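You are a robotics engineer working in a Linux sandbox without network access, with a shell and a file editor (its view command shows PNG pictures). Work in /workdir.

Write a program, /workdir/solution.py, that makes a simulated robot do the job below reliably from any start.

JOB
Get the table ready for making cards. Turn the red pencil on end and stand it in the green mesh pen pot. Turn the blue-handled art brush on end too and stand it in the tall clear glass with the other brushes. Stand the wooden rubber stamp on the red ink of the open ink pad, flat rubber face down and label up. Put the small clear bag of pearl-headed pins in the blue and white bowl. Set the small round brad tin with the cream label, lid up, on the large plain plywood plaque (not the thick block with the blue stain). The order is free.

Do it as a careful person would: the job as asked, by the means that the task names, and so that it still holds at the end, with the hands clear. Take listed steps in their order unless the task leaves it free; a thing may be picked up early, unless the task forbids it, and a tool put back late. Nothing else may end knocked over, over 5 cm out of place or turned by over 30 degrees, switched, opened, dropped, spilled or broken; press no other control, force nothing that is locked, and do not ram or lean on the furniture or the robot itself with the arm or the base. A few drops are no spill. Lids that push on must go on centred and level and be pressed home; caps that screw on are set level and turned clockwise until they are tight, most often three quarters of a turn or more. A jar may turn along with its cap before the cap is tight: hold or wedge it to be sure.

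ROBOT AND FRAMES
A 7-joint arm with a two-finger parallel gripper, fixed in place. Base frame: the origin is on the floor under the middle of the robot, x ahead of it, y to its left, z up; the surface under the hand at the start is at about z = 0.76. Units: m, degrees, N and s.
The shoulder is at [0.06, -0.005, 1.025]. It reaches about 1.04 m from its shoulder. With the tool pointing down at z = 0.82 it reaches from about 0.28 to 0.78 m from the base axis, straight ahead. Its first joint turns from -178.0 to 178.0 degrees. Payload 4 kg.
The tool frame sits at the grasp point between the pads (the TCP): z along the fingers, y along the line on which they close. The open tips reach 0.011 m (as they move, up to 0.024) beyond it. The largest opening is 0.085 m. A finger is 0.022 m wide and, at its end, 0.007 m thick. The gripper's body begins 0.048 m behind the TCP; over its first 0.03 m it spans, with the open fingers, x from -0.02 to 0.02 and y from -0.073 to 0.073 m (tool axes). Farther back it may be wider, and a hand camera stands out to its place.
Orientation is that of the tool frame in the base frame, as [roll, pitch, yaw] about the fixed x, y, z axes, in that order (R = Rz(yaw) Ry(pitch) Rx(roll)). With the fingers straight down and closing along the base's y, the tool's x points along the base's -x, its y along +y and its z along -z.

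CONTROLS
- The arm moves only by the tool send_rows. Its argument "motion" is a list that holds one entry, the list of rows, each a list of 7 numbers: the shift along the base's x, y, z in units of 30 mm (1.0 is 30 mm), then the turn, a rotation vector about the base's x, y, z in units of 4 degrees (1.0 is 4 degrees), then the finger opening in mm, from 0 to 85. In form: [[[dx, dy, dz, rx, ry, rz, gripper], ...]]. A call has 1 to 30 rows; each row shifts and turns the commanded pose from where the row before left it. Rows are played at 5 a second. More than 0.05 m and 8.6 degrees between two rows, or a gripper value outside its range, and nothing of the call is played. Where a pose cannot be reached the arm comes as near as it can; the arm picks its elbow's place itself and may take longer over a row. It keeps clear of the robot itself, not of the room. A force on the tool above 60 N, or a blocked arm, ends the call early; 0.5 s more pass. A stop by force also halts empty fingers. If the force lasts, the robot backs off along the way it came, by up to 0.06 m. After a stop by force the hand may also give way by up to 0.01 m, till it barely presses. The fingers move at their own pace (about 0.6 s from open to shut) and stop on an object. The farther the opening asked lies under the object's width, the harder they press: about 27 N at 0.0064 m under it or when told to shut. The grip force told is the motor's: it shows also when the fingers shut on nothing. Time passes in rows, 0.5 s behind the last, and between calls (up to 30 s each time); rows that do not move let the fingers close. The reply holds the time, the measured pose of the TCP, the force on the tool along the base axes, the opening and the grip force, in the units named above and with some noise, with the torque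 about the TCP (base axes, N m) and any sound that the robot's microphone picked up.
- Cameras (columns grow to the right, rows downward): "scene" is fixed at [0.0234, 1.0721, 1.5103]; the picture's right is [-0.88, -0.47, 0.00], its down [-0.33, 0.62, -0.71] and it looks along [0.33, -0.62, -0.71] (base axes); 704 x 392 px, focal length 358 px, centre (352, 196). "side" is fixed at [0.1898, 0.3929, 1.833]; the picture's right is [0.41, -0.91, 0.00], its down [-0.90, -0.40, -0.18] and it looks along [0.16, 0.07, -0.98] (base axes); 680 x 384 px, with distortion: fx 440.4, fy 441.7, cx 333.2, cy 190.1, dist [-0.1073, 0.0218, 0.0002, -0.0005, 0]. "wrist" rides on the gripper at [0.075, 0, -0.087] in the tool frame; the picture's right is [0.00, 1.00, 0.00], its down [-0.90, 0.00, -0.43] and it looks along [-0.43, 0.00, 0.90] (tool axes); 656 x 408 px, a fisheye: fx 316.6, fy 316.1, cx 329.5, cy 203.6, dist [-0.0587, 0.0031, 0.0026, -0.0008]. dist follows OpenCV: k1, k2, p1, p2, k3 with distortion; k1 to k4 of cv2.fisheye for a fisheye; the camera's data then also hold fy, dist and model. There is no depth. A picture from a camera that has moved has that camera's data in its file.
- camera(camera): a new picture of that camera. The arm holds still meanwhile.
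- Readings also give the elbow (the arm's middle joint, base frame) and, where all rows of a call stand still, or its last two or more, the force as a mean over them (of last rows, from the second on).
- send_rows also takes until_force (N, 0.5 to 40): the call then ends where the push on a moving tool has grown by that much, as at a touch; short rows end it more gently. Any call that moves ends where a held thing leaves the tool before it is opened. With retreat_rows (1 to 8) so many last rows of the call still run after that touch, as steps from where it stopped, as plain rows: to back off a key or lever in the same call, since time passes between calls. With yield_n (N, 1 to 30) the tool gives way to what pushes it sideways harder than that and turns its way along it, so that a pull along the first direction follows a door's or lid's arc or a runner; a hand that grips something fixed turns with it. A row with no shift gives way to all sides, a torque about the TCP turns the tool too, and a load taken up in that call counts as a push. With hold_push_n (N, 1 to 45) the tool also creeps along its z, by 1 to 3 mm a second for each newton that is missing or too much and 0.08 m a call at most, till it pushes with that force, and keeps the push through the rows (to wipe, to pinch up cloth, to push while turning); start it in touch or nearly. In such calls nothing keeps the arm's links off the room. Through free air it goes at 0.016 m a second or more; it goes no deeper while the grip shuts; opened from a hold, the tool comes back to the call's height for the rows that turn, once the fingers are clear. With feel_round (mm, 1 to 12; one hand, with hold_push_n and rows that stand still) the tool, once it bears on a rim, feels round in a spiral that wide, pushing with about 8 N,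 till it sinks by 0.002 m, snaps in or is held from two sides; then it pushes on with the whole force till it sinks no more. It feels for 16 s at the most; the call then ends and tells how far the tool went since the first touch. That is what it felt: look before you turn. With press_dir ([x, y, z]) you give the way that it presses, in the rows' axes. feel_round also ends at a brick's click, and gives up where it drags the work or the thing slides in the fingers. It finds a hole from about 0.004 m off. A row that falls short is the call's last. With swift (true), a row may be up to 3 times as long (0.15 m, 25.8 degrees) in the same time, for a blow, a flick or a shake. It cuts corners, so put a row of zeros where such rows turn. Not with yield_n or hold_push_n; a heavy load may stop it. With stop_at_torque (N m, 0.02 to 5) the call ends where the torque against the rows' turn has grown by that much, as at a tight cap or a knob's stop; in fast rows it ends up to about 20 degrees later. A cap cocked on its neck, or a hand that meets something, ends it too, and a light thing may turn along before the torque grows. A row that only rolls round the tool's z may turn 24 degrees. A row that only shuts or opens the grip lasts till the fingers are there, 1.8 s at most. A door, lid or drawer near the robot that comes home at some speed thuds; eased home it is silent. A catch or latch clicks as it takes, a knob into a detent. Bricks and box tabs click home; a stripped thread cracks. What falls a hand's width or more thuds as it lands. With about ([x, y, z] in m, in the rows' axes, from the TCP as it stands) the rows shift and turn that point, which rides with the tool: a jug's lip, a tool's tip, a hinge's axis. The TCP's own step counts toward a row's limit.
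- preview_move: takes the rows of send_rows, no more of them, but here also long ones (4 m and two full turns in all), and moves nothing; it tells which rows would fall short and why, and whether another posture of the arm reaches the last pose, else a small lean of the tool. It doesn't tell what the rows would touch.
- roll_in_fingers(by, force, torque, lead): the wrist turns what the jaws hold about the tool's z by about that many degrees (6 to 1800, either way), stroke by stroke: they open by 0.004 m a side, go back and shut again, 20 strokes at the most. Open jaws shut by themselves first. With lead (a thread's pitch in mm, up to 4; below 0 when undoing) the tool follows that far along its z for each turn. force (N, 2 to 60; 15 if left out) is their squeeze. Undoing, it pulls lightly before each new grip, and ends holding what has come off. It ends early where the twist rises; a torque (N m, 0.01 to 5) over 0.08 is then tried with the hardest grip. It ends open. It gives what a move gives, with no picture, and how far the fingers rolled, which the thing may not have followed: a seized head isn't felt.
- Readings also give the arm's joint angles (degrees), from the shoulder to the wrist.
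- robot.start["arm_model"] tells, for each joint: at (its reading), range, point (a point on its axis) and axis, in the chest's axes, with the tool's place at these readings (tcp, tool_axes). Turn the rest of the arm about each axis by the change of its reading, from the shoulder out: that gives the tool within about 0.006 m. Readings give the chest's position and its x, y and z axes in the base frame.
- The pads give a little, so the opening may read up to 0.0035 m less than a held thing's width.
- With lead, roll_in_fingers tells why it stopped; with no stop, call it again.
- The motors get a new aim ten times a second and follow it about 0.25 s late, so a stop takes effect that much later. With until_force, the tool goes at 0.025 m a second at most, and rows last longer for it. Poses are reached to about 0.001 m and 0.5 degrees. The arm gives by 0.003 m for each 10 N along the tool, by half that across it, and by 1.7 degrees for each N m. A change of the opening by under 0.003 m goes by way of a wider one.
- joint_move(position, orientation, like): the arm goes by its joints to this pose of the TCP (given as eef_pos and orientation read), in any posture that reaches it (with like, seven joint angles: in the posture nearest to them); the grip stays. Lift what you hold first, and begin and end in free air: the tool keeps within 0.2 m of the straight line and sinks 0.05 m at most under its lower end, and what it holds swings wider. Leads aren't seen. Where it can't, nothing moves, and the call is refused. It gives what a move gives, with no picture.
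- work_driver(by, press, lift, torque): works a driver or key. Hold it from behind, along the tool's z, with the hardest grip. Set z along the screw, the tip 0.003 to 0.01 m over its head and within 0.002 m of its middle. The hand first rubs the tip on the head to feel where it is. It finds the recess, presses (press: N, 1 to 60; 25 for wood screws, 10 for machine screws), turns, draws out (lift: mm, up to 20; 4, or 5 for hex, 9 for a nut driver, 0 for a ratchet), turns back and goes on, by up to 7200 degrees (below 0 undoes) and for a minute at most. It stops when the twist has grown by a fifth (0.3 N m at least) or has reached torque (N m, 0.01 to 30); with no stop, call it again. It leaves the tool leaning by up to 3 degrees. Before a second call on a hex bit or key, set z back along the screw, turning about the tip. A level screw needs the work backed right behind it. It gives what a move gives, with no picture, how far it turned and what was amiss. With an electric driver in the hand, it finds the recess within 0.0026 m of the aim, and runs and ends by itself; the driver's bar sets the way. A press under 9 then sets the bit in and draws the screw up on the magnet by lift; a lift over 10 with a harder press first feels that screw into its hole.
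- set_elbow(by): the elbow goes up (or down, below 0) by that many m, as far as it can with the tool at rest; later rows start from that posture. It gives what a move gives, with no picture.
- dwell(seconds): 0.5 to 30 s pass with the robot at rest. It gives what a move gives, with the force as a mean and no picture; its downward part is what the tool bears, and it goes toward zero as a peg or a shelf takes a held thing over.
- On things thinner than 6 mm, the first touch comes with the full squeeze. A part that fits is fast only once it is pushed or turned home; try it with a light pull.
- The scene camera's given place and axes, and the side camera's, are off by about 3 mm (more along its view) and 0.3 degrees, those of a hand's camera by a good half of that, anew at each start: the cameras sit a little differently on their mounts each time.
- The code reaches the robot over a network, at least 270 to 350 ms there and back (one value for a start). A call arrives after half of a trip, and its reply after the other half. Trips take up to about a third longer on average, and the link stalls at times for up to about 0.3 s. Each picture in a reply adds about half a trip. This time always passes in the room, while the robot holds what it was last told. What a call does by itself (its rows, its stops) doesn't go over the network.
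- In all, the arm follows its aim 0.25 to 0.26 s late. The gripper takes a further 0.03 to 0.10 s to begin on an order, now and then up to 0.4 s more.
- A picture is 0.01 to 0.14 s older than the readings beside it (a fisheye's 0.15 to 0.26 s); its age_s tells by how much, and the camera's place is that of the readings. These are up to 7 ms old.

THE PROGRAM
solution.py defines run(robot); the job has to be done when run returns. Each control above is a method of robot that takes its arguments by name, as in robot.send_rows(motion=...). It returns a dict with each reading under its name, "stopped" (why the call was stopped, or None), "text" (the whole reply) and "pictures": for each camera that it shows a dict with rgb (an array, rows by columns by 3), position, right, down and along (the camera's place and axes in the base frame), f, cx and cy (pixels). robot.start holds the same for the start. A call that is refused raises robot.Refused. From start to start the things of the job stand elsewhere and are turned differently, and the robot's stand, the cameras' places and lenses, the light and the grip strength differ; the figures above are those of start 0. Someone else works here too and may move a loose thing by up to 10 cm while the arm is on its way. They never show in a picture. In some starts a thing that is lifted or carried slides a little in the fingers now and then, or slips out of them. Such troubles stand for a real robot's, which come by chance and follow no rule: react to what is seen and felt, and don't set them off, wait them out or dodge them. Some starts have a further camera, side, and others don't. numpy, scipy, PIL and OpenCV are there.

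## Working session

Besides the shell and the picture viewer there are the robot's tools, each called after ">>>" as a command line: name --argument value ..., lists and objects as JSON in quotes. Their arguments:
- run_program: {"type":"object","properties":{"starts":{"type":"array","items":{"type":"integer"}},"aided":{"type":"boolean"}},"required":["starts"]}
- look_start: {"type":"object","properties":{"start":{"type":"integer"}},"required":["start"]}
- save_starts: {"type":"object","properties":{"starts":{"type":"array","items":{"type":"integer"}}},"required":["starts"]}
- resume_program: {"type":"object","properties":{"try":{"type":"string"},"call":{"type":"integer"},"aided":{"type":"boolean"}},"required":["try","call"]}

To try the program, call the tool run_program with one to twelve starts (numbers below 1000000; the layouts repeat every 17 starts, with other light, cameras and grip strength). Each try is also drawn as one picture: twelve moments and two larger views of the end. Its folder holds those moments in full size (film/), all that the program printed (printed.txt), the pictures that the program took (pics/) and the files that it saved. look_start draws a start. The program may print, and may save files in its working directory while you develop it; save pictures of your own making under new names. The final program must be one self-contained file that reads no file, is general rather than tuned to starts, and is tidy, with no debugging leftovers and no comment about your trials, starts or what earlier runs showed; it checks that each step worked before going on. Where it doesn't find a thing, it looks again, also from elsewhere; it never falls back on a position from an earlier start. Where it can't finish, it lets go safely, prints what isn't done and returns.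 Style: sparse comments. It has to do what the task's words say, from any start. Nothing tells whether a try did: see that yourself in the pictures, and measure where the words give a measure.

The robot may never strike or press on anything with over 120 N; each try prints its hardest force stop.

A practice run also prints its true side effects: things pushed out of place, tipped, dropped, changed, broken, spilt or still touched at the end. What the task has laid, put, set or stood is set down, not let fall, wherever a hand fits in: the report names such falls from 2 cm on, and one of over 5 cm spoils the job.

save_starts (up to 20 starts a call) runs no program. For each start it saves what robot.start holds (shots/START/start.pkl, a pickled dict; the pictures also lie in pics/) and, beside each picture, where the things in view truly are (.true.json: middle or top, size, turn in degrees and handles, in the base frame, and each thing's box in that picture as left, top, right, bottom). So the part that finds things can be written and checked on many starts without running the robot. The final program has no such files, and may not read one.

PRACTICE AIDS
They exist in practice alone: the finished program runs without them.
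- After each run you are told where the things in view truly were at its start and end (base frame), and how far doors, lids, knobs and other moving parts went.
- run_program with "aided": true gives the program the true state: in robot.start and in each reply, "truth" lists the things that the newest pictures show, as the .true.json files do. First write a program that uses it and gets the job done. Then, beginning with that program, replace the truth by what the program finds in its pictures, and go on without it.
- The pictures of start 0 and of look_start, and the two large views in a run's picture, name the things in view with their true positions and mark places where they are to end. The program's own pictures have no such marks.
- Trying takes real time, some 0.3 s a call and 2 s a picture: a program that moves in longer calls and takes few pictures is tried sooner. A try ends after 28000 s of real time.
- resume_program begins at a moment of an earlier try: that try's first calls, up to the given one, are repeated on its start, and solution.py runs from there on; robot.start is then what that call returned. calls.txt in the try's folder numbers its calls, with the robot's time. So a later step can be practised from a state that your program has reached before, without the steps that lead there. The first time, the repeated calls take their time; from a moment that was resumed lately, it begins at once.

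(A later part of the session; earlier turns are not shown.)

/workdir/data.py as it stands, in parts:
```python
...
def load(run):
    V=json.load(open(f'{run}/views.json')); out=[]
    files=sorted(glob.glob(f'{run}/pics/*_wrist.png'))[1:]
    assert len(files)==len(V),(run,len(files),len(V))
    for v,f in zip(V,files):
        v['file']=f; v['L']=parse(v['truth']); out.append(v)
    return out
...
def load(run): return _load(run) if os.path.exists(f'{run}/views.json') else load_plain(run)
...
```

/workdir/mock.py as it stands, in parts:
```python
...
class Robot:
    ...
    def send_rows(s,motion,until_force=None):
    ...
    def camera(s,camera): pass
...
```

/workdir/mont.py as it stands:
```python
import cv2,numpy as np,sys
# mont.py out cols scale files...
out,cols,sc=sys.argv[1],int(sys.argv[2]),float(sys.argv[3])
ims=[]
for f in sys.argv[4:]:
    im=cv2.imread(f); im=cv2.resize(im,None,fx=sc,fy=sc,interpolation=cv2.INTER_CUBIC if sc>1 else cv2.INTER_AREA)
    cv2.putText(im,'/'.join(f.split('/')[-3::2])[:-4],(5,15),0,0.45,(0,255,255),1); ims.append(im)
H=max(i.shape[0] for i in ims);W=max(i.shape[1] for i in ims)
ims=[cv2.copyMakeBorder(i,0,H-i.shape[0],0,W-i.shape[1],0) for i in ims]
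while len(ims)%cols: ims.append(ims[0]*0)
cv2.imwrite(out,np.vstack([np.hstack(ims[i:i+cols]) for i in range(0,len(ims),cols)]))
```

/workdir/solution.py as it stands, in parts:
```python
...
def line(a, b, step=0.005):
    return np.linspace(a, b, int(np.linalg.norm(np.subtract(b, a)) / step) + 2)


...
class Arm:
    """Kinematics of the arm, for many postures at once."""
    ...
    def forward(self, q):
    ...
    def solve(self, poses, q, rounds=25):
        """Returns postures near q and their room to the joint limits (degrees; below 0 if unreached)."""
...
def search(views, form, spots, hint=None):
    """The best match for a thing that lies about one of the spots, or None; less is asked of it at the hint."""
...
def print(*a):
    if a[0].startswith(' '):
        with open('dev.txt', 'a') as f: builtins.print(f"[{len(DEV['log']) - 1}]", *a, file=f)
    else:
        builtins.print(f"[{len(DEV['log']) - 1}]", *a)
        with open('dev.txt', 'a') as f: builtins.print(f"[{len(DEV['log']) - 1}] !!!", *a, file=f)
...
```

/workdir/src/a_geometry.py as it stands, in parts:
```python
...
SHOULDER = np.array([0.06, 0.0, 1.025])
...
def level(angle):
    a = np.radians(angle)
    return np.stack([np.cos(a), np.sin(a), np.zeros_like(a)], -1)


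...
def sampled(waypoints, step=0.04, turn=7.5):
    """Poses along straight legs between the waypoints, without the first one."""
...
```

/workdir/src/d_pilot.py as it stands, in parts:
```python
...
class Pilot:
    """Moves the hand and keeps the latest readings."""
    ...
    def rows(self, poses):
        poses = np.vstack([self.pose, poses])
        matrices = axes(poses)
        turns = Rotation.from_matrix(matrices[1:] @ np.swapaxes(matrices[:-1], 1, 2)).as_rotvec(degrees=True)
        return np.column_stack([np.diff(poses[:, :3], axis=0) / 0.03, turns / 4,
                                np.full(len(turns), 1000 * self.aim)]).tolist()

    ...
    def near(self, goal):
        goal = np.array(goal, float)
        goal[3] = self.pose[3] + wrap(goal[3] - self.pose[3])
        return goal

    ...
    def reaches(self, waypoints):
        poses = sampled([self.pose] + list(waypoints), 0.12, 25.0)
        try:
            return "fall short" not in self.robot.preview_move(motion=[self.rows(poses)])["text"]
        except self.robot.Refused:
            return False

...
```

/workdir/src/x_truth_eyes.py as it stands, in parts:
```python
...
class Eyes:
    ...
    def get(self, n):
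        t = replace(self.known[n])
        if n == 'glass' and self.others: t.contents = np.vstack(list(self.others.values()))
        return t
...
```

View /workdir/runs/027_start344/film.png

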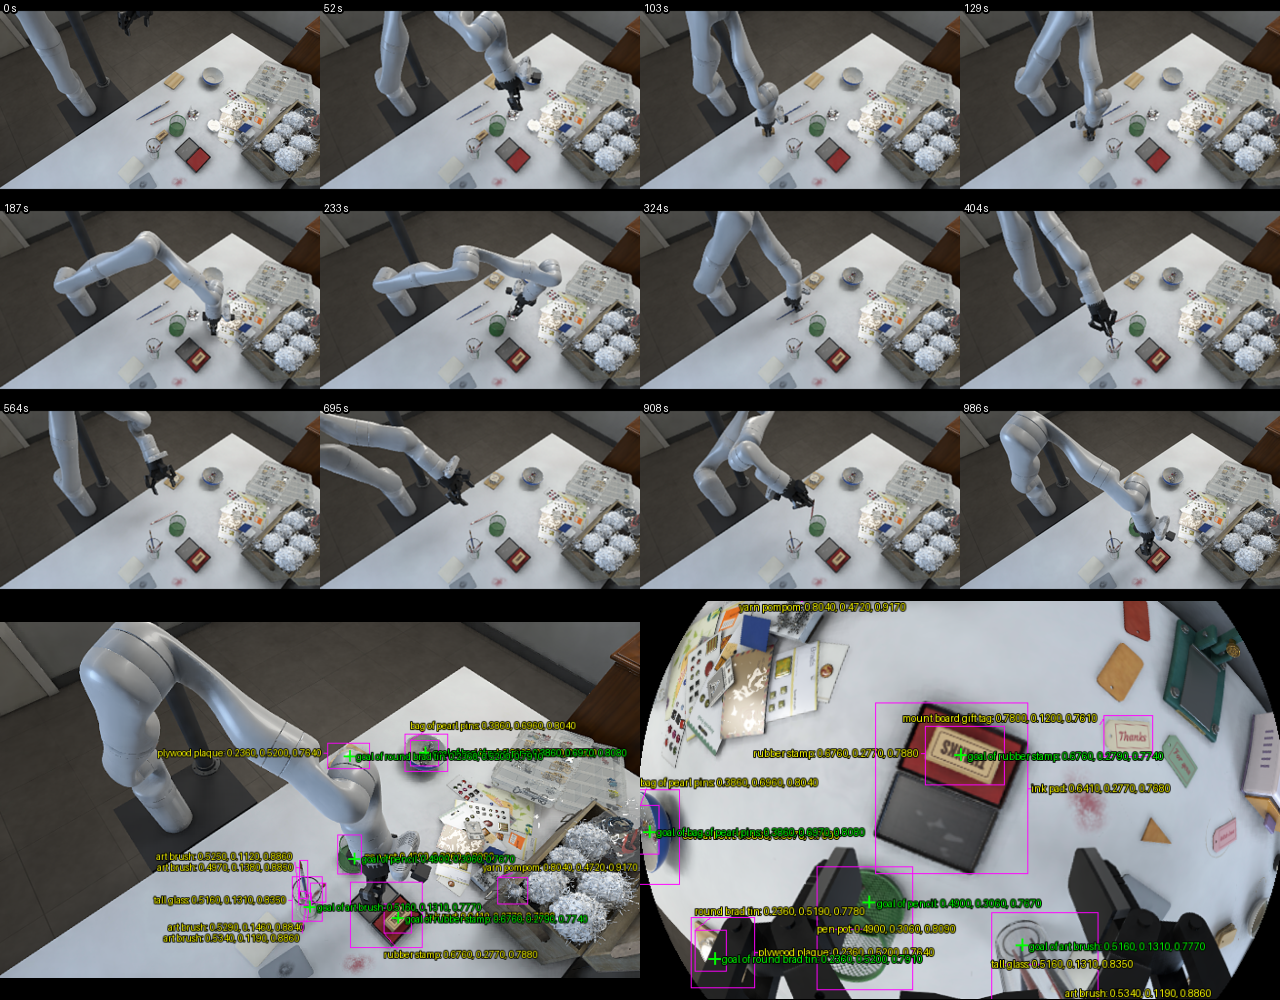

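```bash
cd /workdir; export OMP_NUM_THREADS=1 OPENBLAS_NUM_THREADS=1; cat > t70.py <<'E'
import pickle,numpy as np,glob,re
import solution as S
np.set_printoptions(suppress=True,precision=3,linewidth=200)
s=pickle.load(open('shots/0/start.pkl','rb')); A=S.Arm(s)
Q=[[-71,-12,-108,116,-27,20,-162],[-59,-10,-98,120,-17,17,-173],[-61,-11,-100,118,-21,20,-169],[-67,-10,-104,119,-21,18,-168],[-34,-16,-40,102,-11,73,4],[-72,-12,-101,118,-23,18,-167]]
p,R,pts,d=A.forward(np.radians(Q))
for q,x in zip(Q,pts): print(q,'j3',x[2],'elbow',x[3],'j5',x[4])
print()
# all logged postures
E=[]
for f in glob.glob('runs/02[2-7]*/dev.txt'):
    for l in open(f):
        m=re.search(r'(way|unwind).*\[([^\]]*)\]\s*$',l)
        if m:
            q=[float(x) for x in m.group(2).split()]
            if len(q)==7: E.append(q)
E=np.array(E); pts=A.forward(np.radians(E))[2]
o=np.argsort(pts[:,3,0])
for i in o[:60]: print(E[i],pts[i,3])
E
python3 t70.py; cat start0/pics/000_side.json | head -c 600
```

```text
[-71, -12, -108, 116, -27, 20, -162] j3 [0.035 0.037 1.231] elbow [0.017 0.084 1.435] j5 [0.169 0.182 1.332]
[-59, -10, -98, 120, -17, 17, -173] j3 [0.031 0.025 1.232] elbow [0.008 0.061 1.438] j5 [0.154 0.164 1.33 ]
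[-61, -11, -100, 118, -21, 20, -169] j3 [0.03  0.029 1.231] elbow [0.007 0.069 1.437] j5 [0.155 0.173 1.333]
[-67, -10, -104, 119, -21, 18, -168] j3 [0.035 0.029 1.232] elbow [0.017 0.068 1.438] j5 [0.166 0.166 1.33 ]
[-34, -16, -40, 102, -11, 73, 4] j3 [0.005 0.023 1.227] elbow [-0.043  0.061  1.428] j5 [0.164 0.086 1.428]
[-72, -12, -101, 118, -23, 18, -167] j3 [0.035 0.038 1.231] elbow [0.019 0.085 1.435] j5 [0.183 0.16  1.331]

[142.  92.  96. 104. -59.  50. -40.] [-0.264  0.269  1.004]
[141.  92.  97. 103. -58.  51. -41.] [-0.259  0.274  1.004]
[136.  90.  94. 124. -63.  42. -30.] [-0.234  0.301  1.018]
[ 122.   39.  108.  120.  -73.   48. -124.] [-0.071  0.236  1.348]
[ 108.   57.  140.  108.  -45.   82. -168.] [-0.034  0.343  1.251]
[  45.  -18.   59.  108.  -18.   70. -105.] [-0.022 -0.094  1.427]
[ -64.  -11.  -94.  120.  -21.   18. -169.] [0.011 0.072 1.437]
[ -70.  -12. -108.  117.  -27.   19. -162.] [0.015 0.083 1.435]
[103.  35. 118. 126. 113. -45.  56.] [0.019 0.243 1.366]
[ 99.  44.  50.  94. -48.  48.  38.] [0.021 0.293 1.324]
[ 97.  42.  92. 104. 101. -55.  62.] [0.037 0.286 1.333]
[ 94.  59.  52.  62. -51.  64.  27.] [0.042 0.363 1.237]
[ 94.  59.  52.  62. -51.  64.  27.] [0.042 0.363 1.237]
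[  37.   -4.   27.  126.  -25.   18. -144.] [ 0.042 -0.021  1.445]
[  37.   -4.   28.  126.  -26.   19. -142.] [ 0.043 -0.021  1.445]
[ 95.  34.  35. 104. -34.  36.  30.] [0.046 0.238 1.372]
[ 104.   11.   62.  116.  -15.   17. -176.] [0.048 0.085 1.437]
[  50.   -4.   28.  126.  -26.   19. -143.] [ 0.048 -0.024  1.445]
[ -97.   -6. -141.  117.    6.   17.  167.] [0.049 0.05  1.443]
[  53.   -4.   31.  126.  -27.   19. -142.] [ 0.049 -0.025  1.445]
[ 93.  35.  41. 108. -51.  30.  45.] [0.054 0.245 1.367]
[ 91.  70.  51.  38. -59.  48.  20.] [0.061 0.397 1.164]
[95.  9. 45. 93. 29. 76. 94.] [0.061 0.071 1.44 ]
[ 90.  34.  37. 109. -48.  28.  43.] [0.067 0.239 1.371]
[ 90.  46.  53.  92. -50.  51.  39.] [0.068 0.306 1.313]
[ 38.   1.  -4. 122.  32.  19. 137.] [0.069 0.    1.445]
[ 44.   1.   1. 122.  32.  19. 138.] [0.069 0.001 1.445]
[-111.   -9. -134.  115.  -56.   36. -103.] [0.07  0.071 1.44 ]
[84.  9. 32. 92. 31. 77. 91.] [0.073 0.068 1.44 ]
[ 89.  52.  50.  80. -55.  48.  37.] [0.074 0.334 1.28 ]
[-115.   -9. -136.  115.  -57.   36. -102.] [0.075 0.071 1.44 ]
[-94. -54. -61. 120. -87.  90. -93.] [0.075 0.343 1.268]
[ 88.  36.  40. 102. -38.  39.  32.] [0.076 0.25  1.363]
[ 88.  39.  32.  95. -39.  33.  32.] [0.076 0.267 1.35 ]
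[ 87.  33.  32. 108. -43.  26.  38.] [0.078 0.231 1.376]
[  66.    4.   30.  125.  -28.    4. -153.] [0.079 0.027 1.444]
[ 97. -15.  35. 111.  44.  74. 100.] [ 0.079 -0.104  1.432]
[ 84.  21.  16. 124. -16.  22.  16.] [0.081 0.151 1.417]
[ 86.  32.  35. 108. -35.  34.  33.] [0.082 0.225 1.38 ]
[ 87.  42.  52.  98. -44.  45.  19.] [0.083 0.285 1.334]
[ 87.  43.  52.  98. -44.  45.  18.] [0.083 0.29  1.329]
[  78.   11.   38.  112.  -27.   19. -154.] [0.084 0.081 1.437]
[ 54.   5.  -1. 126.  66.  36.  80.] [0.086 0.026 1.444]
[ 87.  67.  49.  40. -54.  56.  20.] [0.088 0.388 1.185]
[ 80.  21.  13. 123. -14.  22.  14.] [0.092 0.149 1.417]
[ 84.  35.  34. 102. -34.  37.  30.] [0.092 0.242 1.367]
[ 83.  31.  16. 106. -18.  30.  16.] [0.092 0.216 1.385]
[ 84.  38.  26.  95. -34.  31.  28.] [0.093 0.259 1.355]
[ 86.  67.  30.  36. -36.  43.  13.] [0.093 0.387 1.186]
[ -67.   17. -101.  124. -147.  -19.  -18.] [ 0.094 -0.113  1.429]
[  73.   13.   38.  110.  -28.   20. -154.] [0.095 0.092 1.434]
[  63.    9.   30.  114.  -16.   17. -165.] [0.097 0.059 1.44 ]
[ 81.  30.  14. 106. -15.  30.  14.] [0.099 0.208 1.388]
[ 26.   6. -31. 117.  43.  22. 128.] [0.099 0.012 1.444]
[ 39.   6.  21.  95.   7.  45. 163.] [0.1   0.025 1.443]
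[  24.    6.   -7.  116.  -45.   26. -115.] [0.102 0.013 1.443]
[ 83.  48.  30.  74. -36.  39.  24.] [0.105 0.312 1.304]
[ 84.  65.  32.  40. -40.  41.  16.] [0.106 0.38  1.2  ]
[ 83.  61.  36.  45. -38.  57.  15.] [0.112 0.366 1.225]
[  58.   12.   19.  109.  -14.   18. -168.] [0.112 0.073 1.436]
{"position": [0.1898, 0.3929, 1.833], "right": [0.4104, -0.9119, 0.0], "down": [-0.8972, -0.4038, -0.1788], "along": [0.1631, 0.0734, -0.9839], "f": 440.4, "cx": 333.2, "cy": 190.1, "fy": 441.7, "dist": [-0.1073, 0.0218, 0.0002, -0.0005, 0], "model": "radial", "age_s": 0.043}
```

```bash
cd /workdir; ls runs/027_start344/film; ls shots/*/pics/*side.png shots/*/pics/*scene.png 2>/dev/null | head -8; ls shots/0 shots/4
```

```text
00_0s.png
01_52s.png
02_103s.png
03_129s.png
04_187s.png
05_233s.png
06_324s.png
07_404s.png
08_564s.png
09_695s.png
10_908s.png
11_986s.png
shots/0/pics/000_scene.png
shots/0/pics/000_side.png
shots/1/pics/000_scene.png
shots/1/pics/000_side.png
shots/10/pics/000_scene.png
shots/10/pics/000_side.png
shots/11/pics/000_scene.png
shots/11/pics/000_side.png
shots/0:
pics
start.pkl

shots/4:
pics
start.pkl
```

```bash
cd /workdir; python3 mont.py v/m.png 3 0.75 $(for i in 0 1 2 3 4 5 6 7 8 9 10 11; do echo shots/$i/pics/000_scene.png; done)
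```

```text
(no output)
```

View /workdir/v/m.png

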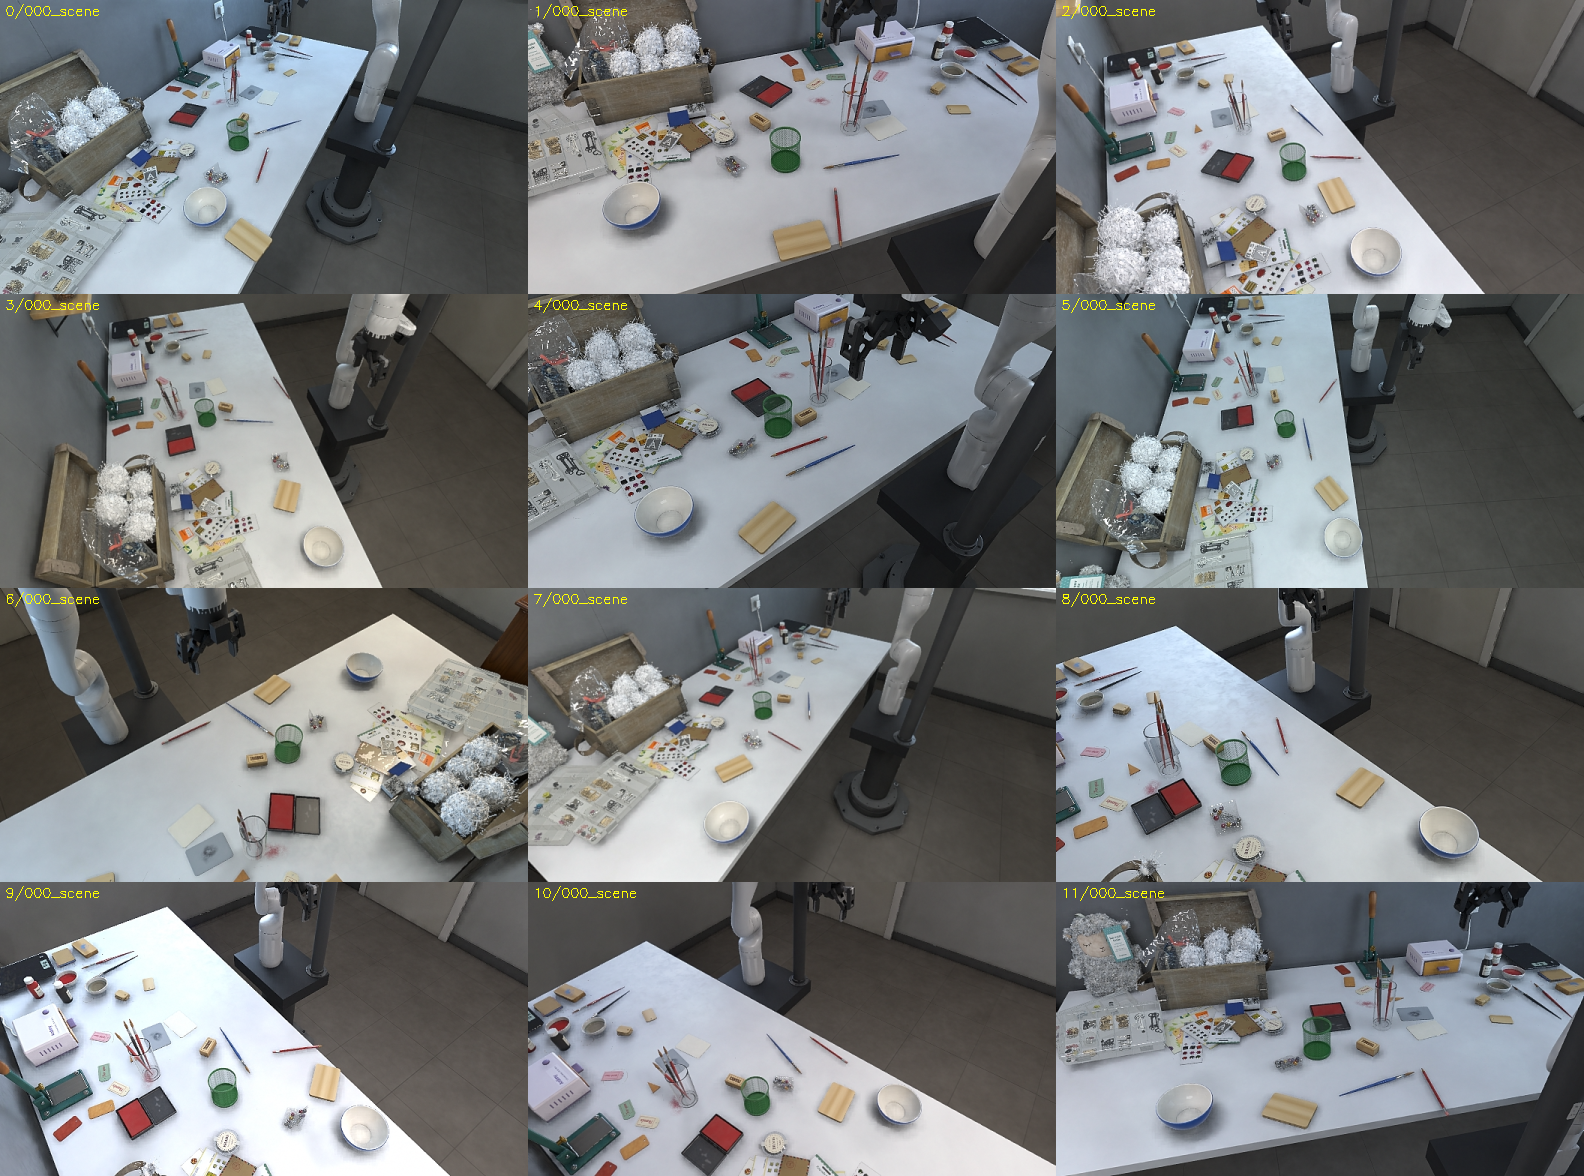

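```bash
cd /workdir; export OMP_NUM_THREADS=1 OPENBLAS_NUM_THREADS=1; cat > t71.py <<'E'
import json,numpy as np,cv2,pickle
np.set_printoptions(suppress=True,precision=3,linewidth=200)
P={0:(513,197),2:(437,139),6:(196,136),9:(423,120),10:(360,131),4:(579,329)}
A=np.zeros((3,3));b=np.zeros(3);rays=[]
for k,(u,v) in P.items():
    c=json.load(open(f'shots/{k}/pics/000_scene.json'))
    K=np.array([[c['f'],0,c['cx']],[0,c.get('fy',c['f']),c['cy']],[0,0,1]])
    if c.get('model')=='fisheye': x,y=cv2.fisheye.undistortPoints(np.array([[[u,v]]],float),K,np.array(c['dist']))[0,0]
    else: x,y=cv2.undistortPoints(np.array([[[u,v]]],float),K,np.array(c.get('dist',[0]*5),float))[0,0]
    d=x*np.array(c['right'])+y*np.array(c['down'])+np.array(c['along']); d/=np.linalg.norm(d); p=np.array(c['position'])
    M=np.eye(3)-np.outer(d,d);A+=M;b+=M@p;rays.append((p,M))
X=np.linalg.solve(A,b);print(X,[np.linalg.norm(M@(X-p)).round(3) for p,M in rays])
import solution as S
s=pickle.load(open('shots/0/start.pkl','rb')); Ar=S.Arm(s)
Q=[[-71,-12,-108,116,-27,20,-162],[-59,-10,-98,120,-17,17,-173],[-61,-11,-100,118,-21,20,-169],[-67,-10,-104,119,-21,18,-168],[-34,-16,-40,102,-11,73,4],[-72,-12,-101,118,-23,18,-167],[141,92,97,103,-58,51,-41],[122,39,108,120,-73,48,-124],[108,57,140,108,-45,82,-168],[103,35,118,126,113,-45,56],[-97,-6,-141,117,6,17,167],[104,11,62,116,-15,17,-176]]
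p,R,pts,d=Ar.forward(np.radians(Q))
for q,x in zip(Q,pts):
    L=np.vstack([S.line(x[1],x[3]),S.line(x[3],x[5])]); print(q,np.linalg.norm(L[:,:2]-X[:2],axis=1).min().round(3))
E
python3 t71.py
```

```text
[-0.056  0.17   0.738] [np.float64(0.007), np.float64(0.014), np.float64(0.002), np.float64(0.006), np.float64(0.003), np.float64(0.003)]
[-71, -12, -108, 116, -27, 20, -162] 0.112
[-59, -10, -98, 120, -17, 17, -173] 0.126
[-61, -11, -100, 118, -21, 20, -169] 0.118
[-67, -10, -104, 119, -21, 18, -168] 0.125
[-34, -16, -40, 102, -11, 73, 4] 0.109
[-72, -12, -101, 118, -23, 18, -167] 0.113
[141, 92, 97, 103, -58, 51, -41] 0.05
[122, 39, 108, 120, -73, 48, -124] 0.02
[108, 57, 140, 108, -45, 82, -168] 0.069
[103, 35, 118, 126, 113, -45, 56] 0.087
[-97, -6, -141, 117, 6, 17, 167] 0.16
[104, 11, 62, 116, -15, 17, -176] 0.134
```

```bash
cd /workdir; grep -n "\[ *122\. *39\.\|\[ *141\. *92\.\|\[ *108\. *57\.\|\[ *103\. *35\.\|\[ *142\. *92\.\|\[ *136\. *90\." runs/02[2-7]*/dev.txt | cut -c1-200;  python3 mont.py v/m.png 3 0.75 $(for i in 12 13 14 15 16; do echo shots/$i/pics/000_scene.png; done)
```

```text
runs/023_start322/dev.txt:134:[96]    way [   0.557    0.14     0.916 -171.974  -36.089   -0.3  ] 0.08 [103.  35. 118. 126. 113. -45.  56.]
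runs/024_start327/dev.txt:84:[45]    way [  0.474   0.14    0.966 163.702 -40.214  -0.989] 0.2 [ 108.   57.  140.  108.  -45.   82. -168.]
runs/024_start328/dev.txt:78:[42]      unwind [142.  92.  96. 104. -59.  50. -40.]
runs/027_start345/dev.txt:75:[41]      unwind [141.  92.  97. 103. -58.  51. -41.]
runs/027_start345/dev.txt:102:[55]    way [   0.455    0.412    0.915 -141.536  -36.489   -0.1  ] 0.08 [ 122.   39.  108.  120.  -73.   48. -124.]
runs/027_start349/dev.txt:73:[41]      unwind [136.  90.  94. 124. -63.  42. -30.]
```

View /workdir/v/m.png

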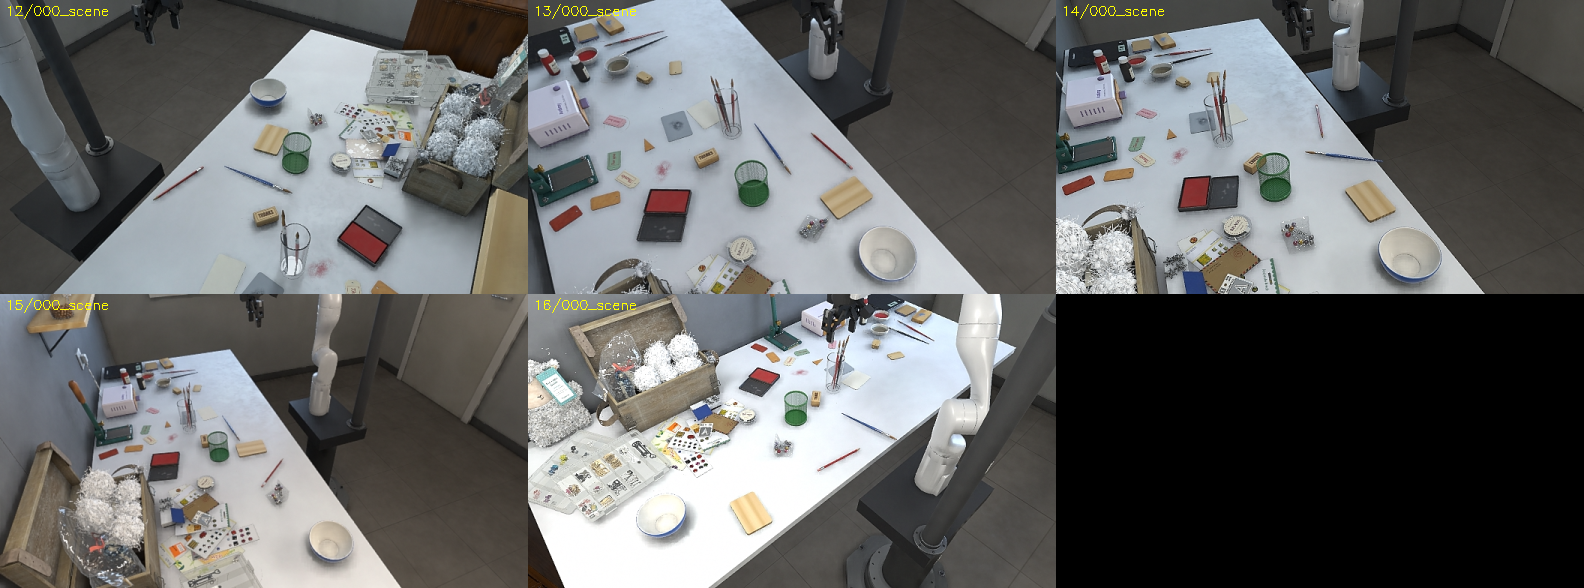

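```bash
cd /workdir; export OMP_NUM_THREADS=1 OPENBLAS_NUM_THREADS=1; cat > t72.py <<'E'
import pickle,numpy as np,glob,re
import solution as S
np.set_printoptions(suppress=True,precision=3,linewidth=200)
AR={}
for k in range(17):
    s=pickle.load(open(f'shots/{k}/start.pkl','rb')); A=AR[k]=S.Arm(s)
    p,R,pts,d=A.forward(np.radians([[0,40,0,90,0,40,0]]))
    print(k,s['joint angles'],s['chest position'],np.round(s['chest axes'][0],3),s['elbow'],A.forward(np.radians([s['joint angles']]))[2][0,3],p[0])
E
python3 t72.py; sed -n 68,76p runs/027_start345/dev.txt | cut -c1-200;  sed -n 100,103p runs/027_start345/dev.txt | cut -c1-200
```

```text
0 [-2.6, 16.0, -38.5, 76.8, 9.9, 90.6, 145.3] [-0.0001, -0.0, 1.0248] [ 1. -0.  0.] [0.1697, -0.0099, 1.4293] [ 0.172 -0.012  1.43 ] [0.625 0.001 0.84 ]
1 [36.3, 13.7, -2.0, 68.5, 0.5, 97.8, 141.8] [-0.0001, -0.0002, 1.0249] [ 1. -0.  0.] [0.1444, 0.055, 1.4348] [0.143 0.054 1.434] [0.625 0.001 0.84 ]
2 [25.2, 13.6, -11.7, 73.3, 2.8, 93.4, 143.5] [-0.0001, -0.0001, 1.0247] [ 1. -0.  0.] [0.1498, 0.0378, 1.4349] [0.151 0.037 1.434] [0.625 0.001 0.84 ]
3 [66.9, 5.0, 5.9, 71.9, -0.5, 103.1, 118.8] [-0.0001, 0.0001, 1.0246] [ 1. -0.  0.] [0.0805, 0.0316, 1.441] [0.08  0.032 1.444] [0.625 0.001 0.84 ]
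4 [82.6, 6.8, 7.5, 70.5, -0.9, 102.8, 104.7] [-0.0, -0.0, 1.0248] [1. 0. 0.] [0.0727, 0.0495, 1.441] [0.072 0.05  1.442] [0.625 0.001 0.84 ]
5 [98.8, 9.3, -1.2, 82.1, 0.2, 88.6, 80.0] [-0.0, 0.0, 1.0249] [1. 0. 0.] [0.0554, 0.0688, 1.4407] [0.055 0.068 1.44 ] [0.625 0.001 0.84 ]
6 [35.8, 13.9, -1.9, 66.6, 0.5, 99.5, 142.4] [-0.0001, 0.0, 1.0248] [ 1. -0.  0.] [0.1461, 0.0554, 1.4333] [0.145 0.055 1.433] [0.625 0.001 0.84 ]
7 [51.7, 3.9, 0.9, 73.7, -0.1, 102.4, 129.1] [-0.0001, 0.0, 1.0247] [1. 0. 0.] [0.0809, 0.0207, 1.4456] [0.082 0.019 1.444] [0.625 0.001 0.84 ]
8 [52.9, 3.2, -0.2, 84.9, 0.0, 92.0, 126.9] [0.0, -0.0001, 1.0247] [ 1. -0.  0.] [0.081, 0.015, 1.4468] [0.078 0.015 1.445] [0.625 0.001 0.84 ]
9 [62.5, 5.1, 0.8, 72.6, -0.1, 102.4, 118.2] [0.0001, 0.0, 1.0249] [ 1. -0.  0.] [0.0832, 0.0314, 1.4447] [0.082 0.031 1.444] [0.625 0.001 0.84 ]
10 [95.8, 7.9, 9.4, 72.8, -1.3, 99.4, 93.4] [0.0001, -0.0001, 1.0248] [ 1. -0.  0.] [0.0596, 0.0622, 1.4417] [0.06  0.059 1.441] [0.625 0.001 0.84 ]
11 [118.1, -24.2, 72.0, 82.9, 23.7, 103.8, 138.3] [0.0, 0.0, 1.0247] [ 1. -0.  0.] [0.145, -0.1437, 1.4105] [ 0.147 -0.143  1.411] [0.625 0.001 0.84 ]
12 [70.6, 5.2, 0.0, 84.8, 0.0, 90.1, 109.4] [-0.0, 0.0, 1.0249] [ 1. -0.  0.] [0.0784, 0.0351, 1.4418] [0.078 0.034 1.444] [0.625 0.001 0.84 ]
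13 [51.4, 8.9, 0.4, 78.0, -0.1, 93.1, 129.0] [-0.0001, -0.0001, 1.0249] [ 1. -0.  0.] [0.1062, 0.0445, 1.4413] [0.105 0.047 1.441] [0.625 0.001 0.84 ]
14 [44.4, 14.0, -1.3, 80.0, 0.3, 85.8, 134.4] [0.0003, 0.0001, 1.0246] [ 1. -0.  0.] [0.1375, 0.0671, 1.4329] [0.137 0.067 1.433] [0.625 0.001 0.84 ]
15 [0.7, 1.0, 12.5, 76.6, -0.2, 102.3, -168.3] [0.0001, -0.0, 1.0248] [ 1. -0.  0.] [0.0702, -0.0041, 1.4449] [ 0.069 -0.005  1.446] [0.625 0.001 0.84 ]
16 [-43.2, 31.3, -82.6, 81.3, 31.2, 93.6, 144.0] [0.0, 0.0001, 1.0249] [ 1. -0.  0.] [0.207, -0.1534, 1.3866] [ 0.208 -0.154  1.388] [0.625 0.001 0.84 ]
[39]      feel: stopped in row 9: the force on the tool changed by as much as was asked; the commanded pose now lies on the row's line, as far along as the tool got [-0.0002 -0.0006  0.012 ] [0.2 1.3 
[40]      refresh brush ([0.356, 0.455, 0.76, 96.727], 1.0, 1.0, 1.82, 0.4)
[40]      width brush 0.0084 [ 0.  -0.7 -0.7] tilt 20.0
[40]      feel: stopped in row 7: the force on the tool changed by as much as was asked; the commanded pose now lies on the row's line, as far along as the tool got [-0.0005  0.0003  0.0139] [ 0.5 -0.
[40]      landed brush -0.00010024359984428521
[41]      refresh brush ([0.357, 0.517, 0.76, -172.307], 1.0, 1.0, 2.68, 4.3)
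[41]    grip brush [ 0.275  0.506  0.784  7.693 55.     0.   ] 0.85 296.8
[41]      unwind [141.  92.  97. 103. -58.  51. -41.]
[41]      swing 2
[55]      refresh pencil ([0.243, 0.18, 0.76, 56.534], 1.0, 1.0, 2.58, 0.8)
[55]      width pencil 0.0076 [-0.2 -0.8  0. ] tilt 47.8
[55]    way [   0.455    0.412    0.915 -141.536  -36.489   -0.1  ] 0.08 [ 122.   39.  108.  120.  -73.   48. -124.]
[56]      pencil slide 0.001 0.0 3.57 3.41
```

```bash
cd /workdir; ls runs/027_start345/film runs/027_start349/film; python3 - <<'E'
import json
for r,ii in (('027_start345',(41,42,55,56,60)),('027_start349',(41,42))):
    L=json.load(open(f'runs/{r}/views.json'))
    print(r,[(i,round(L[i]['time'])) for i in ii])
E
python3 mont.py v/m.png 3 0.75 runs/027_start345/film/0[5-9]*.png runs/027_start345/film/1*.png runs/027_start349/film/0[6-9]*.png
```

```text
runs/027_start345/film:
00_0s.png
01_52s.png
02_71s.png
03_98s.png
04_118s.png
05_152s.png
06_181s.png
07_227s.png
08_272s.png
09_339s.png
10_403s.png
11_488s.png

runs/027_start349/film:
00_0s.png
01_54s.png
02_95s.png
03_122s.png
04_156s.png
05_196s.png
06_234s.png
07_291s.png
08_359s.png
09_446s.png
10_554s.png
11_659s.png
027_start345 [(41, 297), (42, 316), (55, 404), (56, 416), (60, 433)]
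027_start349 [(41, 308), (42, 325)]
```

View /workdir/v/m.png

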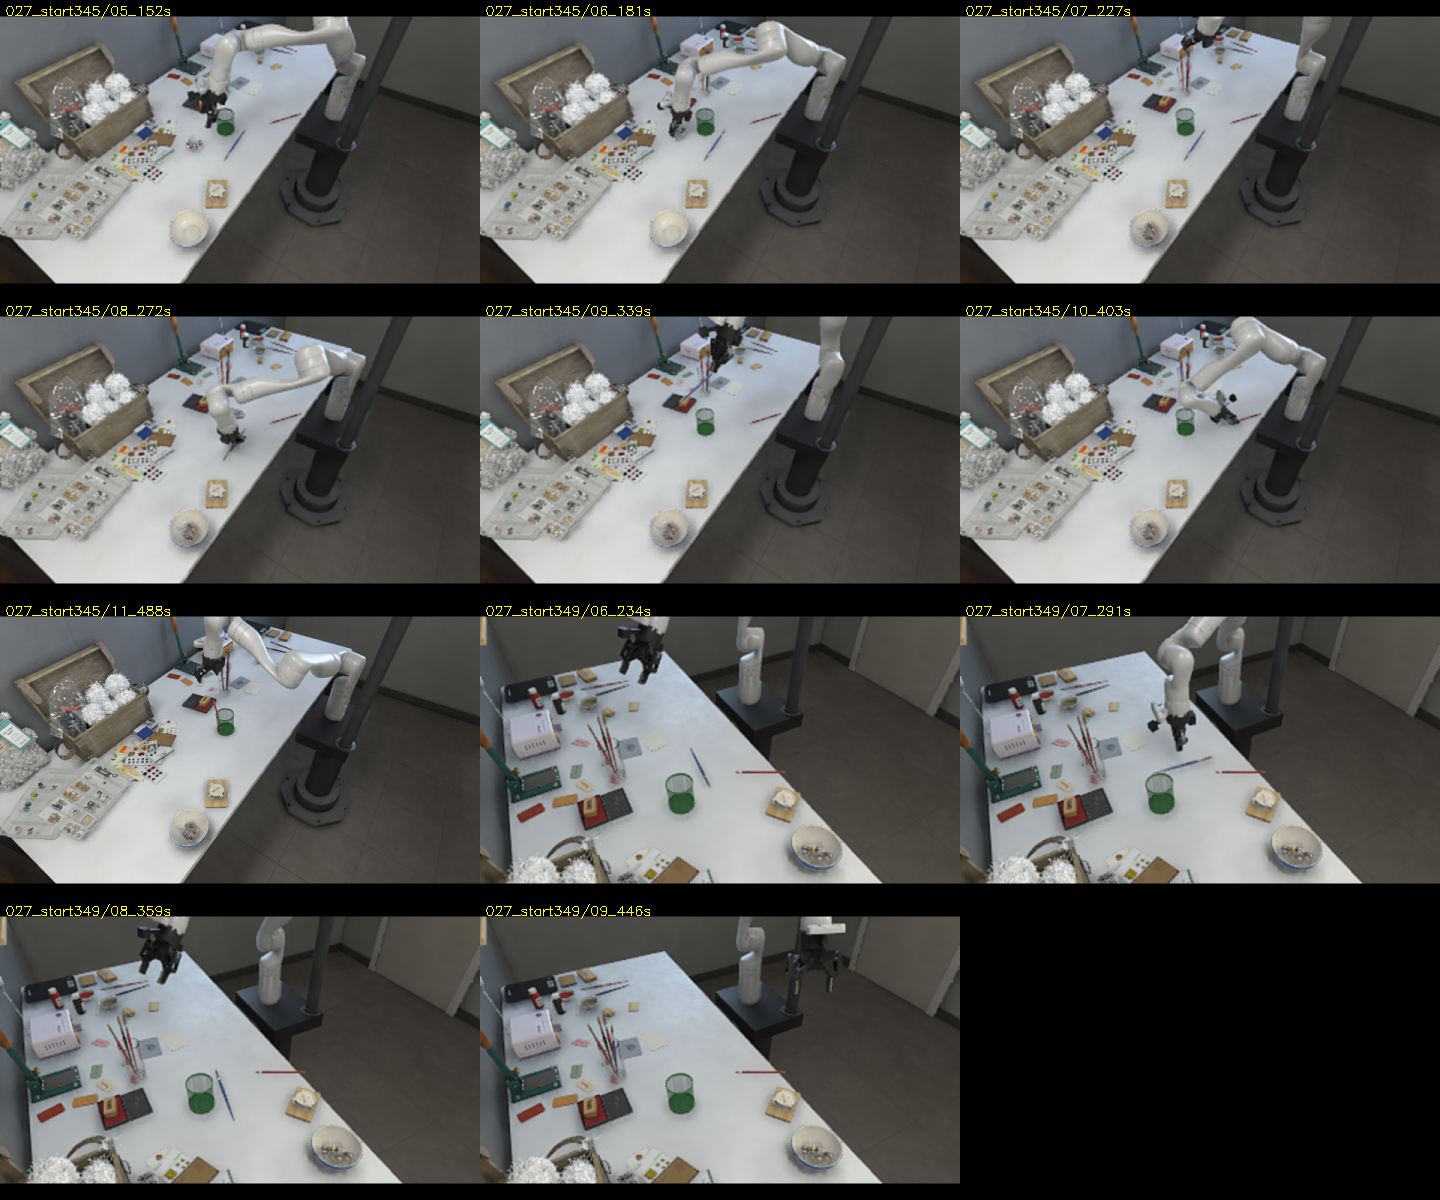

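```bash
cd /workdir; awk '$2>400 && $2<420' runs/027_start345/calls.txt; cp solution.py /tmp/dev_keep.py; cat > solution.py <<'E'
def run(robot):
    print(robot.start.get("joint angles"), robot.start.get("elbow"))
    r = robot.camera(camera="scene")
    print(r["text"])
    try:
        robot.camera(camera="side")
    except robot.Refused as e:
        print(e)
E
```

```text
217 400.6 s send_rows
218 403.1 s send_rows
219 404.1 s send_rows
220 404.4 s camera
221 406.6 s send_rows
222 408.0 s send_rows
223 409.4 s send_rows
224 410.0 s preview_move
225 415.6 s send_rows
226 415.9 s camera
227 418.0 s send_rows
228 418.3 s camera
```

>>> resume_program --try "027_start345" --call 226

```text
start 345: the program ran to its end; ended at 417 s after 2 calls; force stops 0; side effects: pencil is still touched; picture: runs/028_start345/film.png
truly, at the start (base frame, m): pencil middle [0.241, 0.18, 0.764], turned 57.0 degrees; pen pot middle [0.443, 0.402, 0.809], turned 40.0 degrees; art brush middle [0.354, 0.451, 0.765], turned 98.0 degrees; tall glass middle [0.607, 0.176, 0.835], turned -158.0 degrees; rubber stamp middle [0.498, 0.211, 0.774], turned -78.0 degrees; ink pad top [0.632, 0.314, 0.774], turned -82.0 degrees; bag of pearl pins middle [0.491, 0.559, 0.783], turned -78.0 degrees; cereal bowl middle [0.248, 0.882, 0.79], turned -175.0 degrees; round brad tin middle [0.606, 0.522, 0.769], turned -138.0 degrees; plywood plaque middle [0.271, 0.705, 0.764], turned 124.0 degrees
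truly, at the end (base frame, m): pencil middle [0.414, 0.382, 0.979], turned -40.0 degrees; pen pot middle [0.443, 0.402, 0.809], turned 40.0 degrees; art brush middle [0.606, 0.197, 0.885], turned 92.0 degrees; tall glass middle [0.607, 0.176, 0.835], turned -158.0 degrees; rubber stamp middle [0.632, 0.315, 0.788], turned -81.0 degrees; ink pad top [0.632, 0.314, 0.774], turned -81.0 degrees; bag of pearl pins middle [0.247, 0.883, 0.804], turned -13.0 degrees; cereal bowl middle [0.249, 0.881, 0.79], turned -175.0 degrees; round brad tin middle [0.27, 0.706, 0.778], turned -109.0 degrees; plywood plaque middle [0.271, 0.705, 0.764], turned 124.0 degrees; art brush middle [0.591, 0.163, 0.886], turned -140.0 degrees; art brush middle [0.6, 0.155, 0.886], turned -109.0 degrees; art brush middle [0.625, 0.167, 0.884], turned -64.0 degrees; ink pad middle [0.668, 0.319, 0.768], turned -81.0 degrees; brad middle [0.275, 0.685, 0.777], turned 105.0 degrees; brad middle [0.288, 0.69, 0.777], turned -40.0 degrees
truly, parts that move: charm organiser right clip turns from 0 (shut) to 100 (open) degrees: -0 at the start, -0 to -0 on the way, -0 at the end; charm organiser left clip turns from 0 (shut) to 100 (open) degrees: -0 at the start, -0 to -0 on the way, -0 at the end
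[121.4, 39.2, 107.6, 120.1, -73.0, 48.0, -123.7] [-0.0683, 0.239, 1.3458]
taken
```

```bash
cd /workdir; cp /tmp/dev_keep.py solution.py; ls runs/028_start345/pics; python3 mont.py v/m.png 1 1.5 $(ls runs/028_start345/pics/*scene*.png runs/028_start345/pics/*side*.png | tail -2)
```

```text
262_wrist.json
262_wrist.png
263_scene.json
263_scene.png
264_side.json
264_side.png
```

View /workdir/v/m.png

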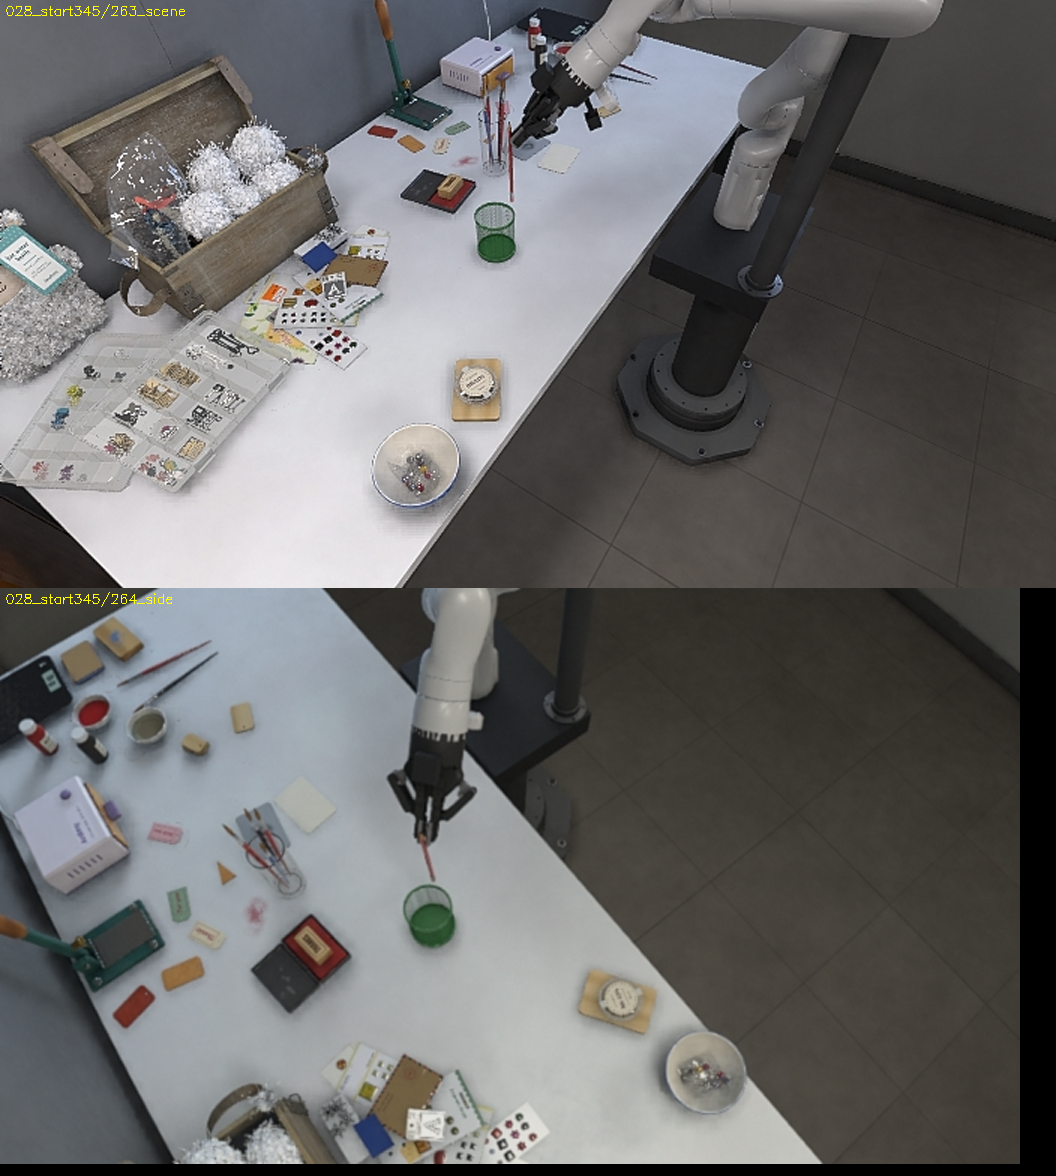

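```bash
cd /workdir; cp -r src src_bak8; cat src/a_geometry.py src/d_pilot.py > solution.py; cat >> solution.py <<'E'

import json, sys
def run(robot):
    pilot = Pilot(robot); rng = np.random.default_rng(int(abs(robot.start["joint angles"][0]) * 10)); log = []
    def note(tag, reply=None):
        log.append(dict(tag=tag, pose=pilot.pose.tolist(), q=np.degrees(pilot.q).tolist(), text=reply and reply['text'][:600]))
    note('start')
    for k in range(22):
        r, a = rng.uniform(0.33, 0.6), rng.uniform(-10, 70)
        goal = np.r_[(SHOULDER + r * level(a))[:2], rng.uniform(1.08, 1.16), a + rng.uniform(-150, 150), rng.uniform(-30, 45), 0]
        goal = pilot.near(goal)
        if goal[0] > 0.6 or not pilot.reaches([goal]):
            continue
        poses = sampled([pilot.pose, goal], 0.045, 8.0)
        note('begin')
        for part in np.array_split(poses, -(-len(poses) // 3)):
            reply = robot.send_rows(motion=[pilot.rows(part)]); stopped = pilot.note(reply); note('row', reply)
            if stopped: break
        if k % 4 == 3:
            reply = robot.send_rows(motion=[[[0, 0, 0, 0, 0, 0, 85]] * 10]); pilot.note(reply); note('still', reply)
            try:
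                reply = robot.set_elbow(by=0.3); pilot.note(reply); note('elbow', reply)
            except robot.Refused as e:
                print('refused', e)
    json.dump(log, open('ik.json', 'w'))
    print(len(log))
E
```

```text
(no output)
```

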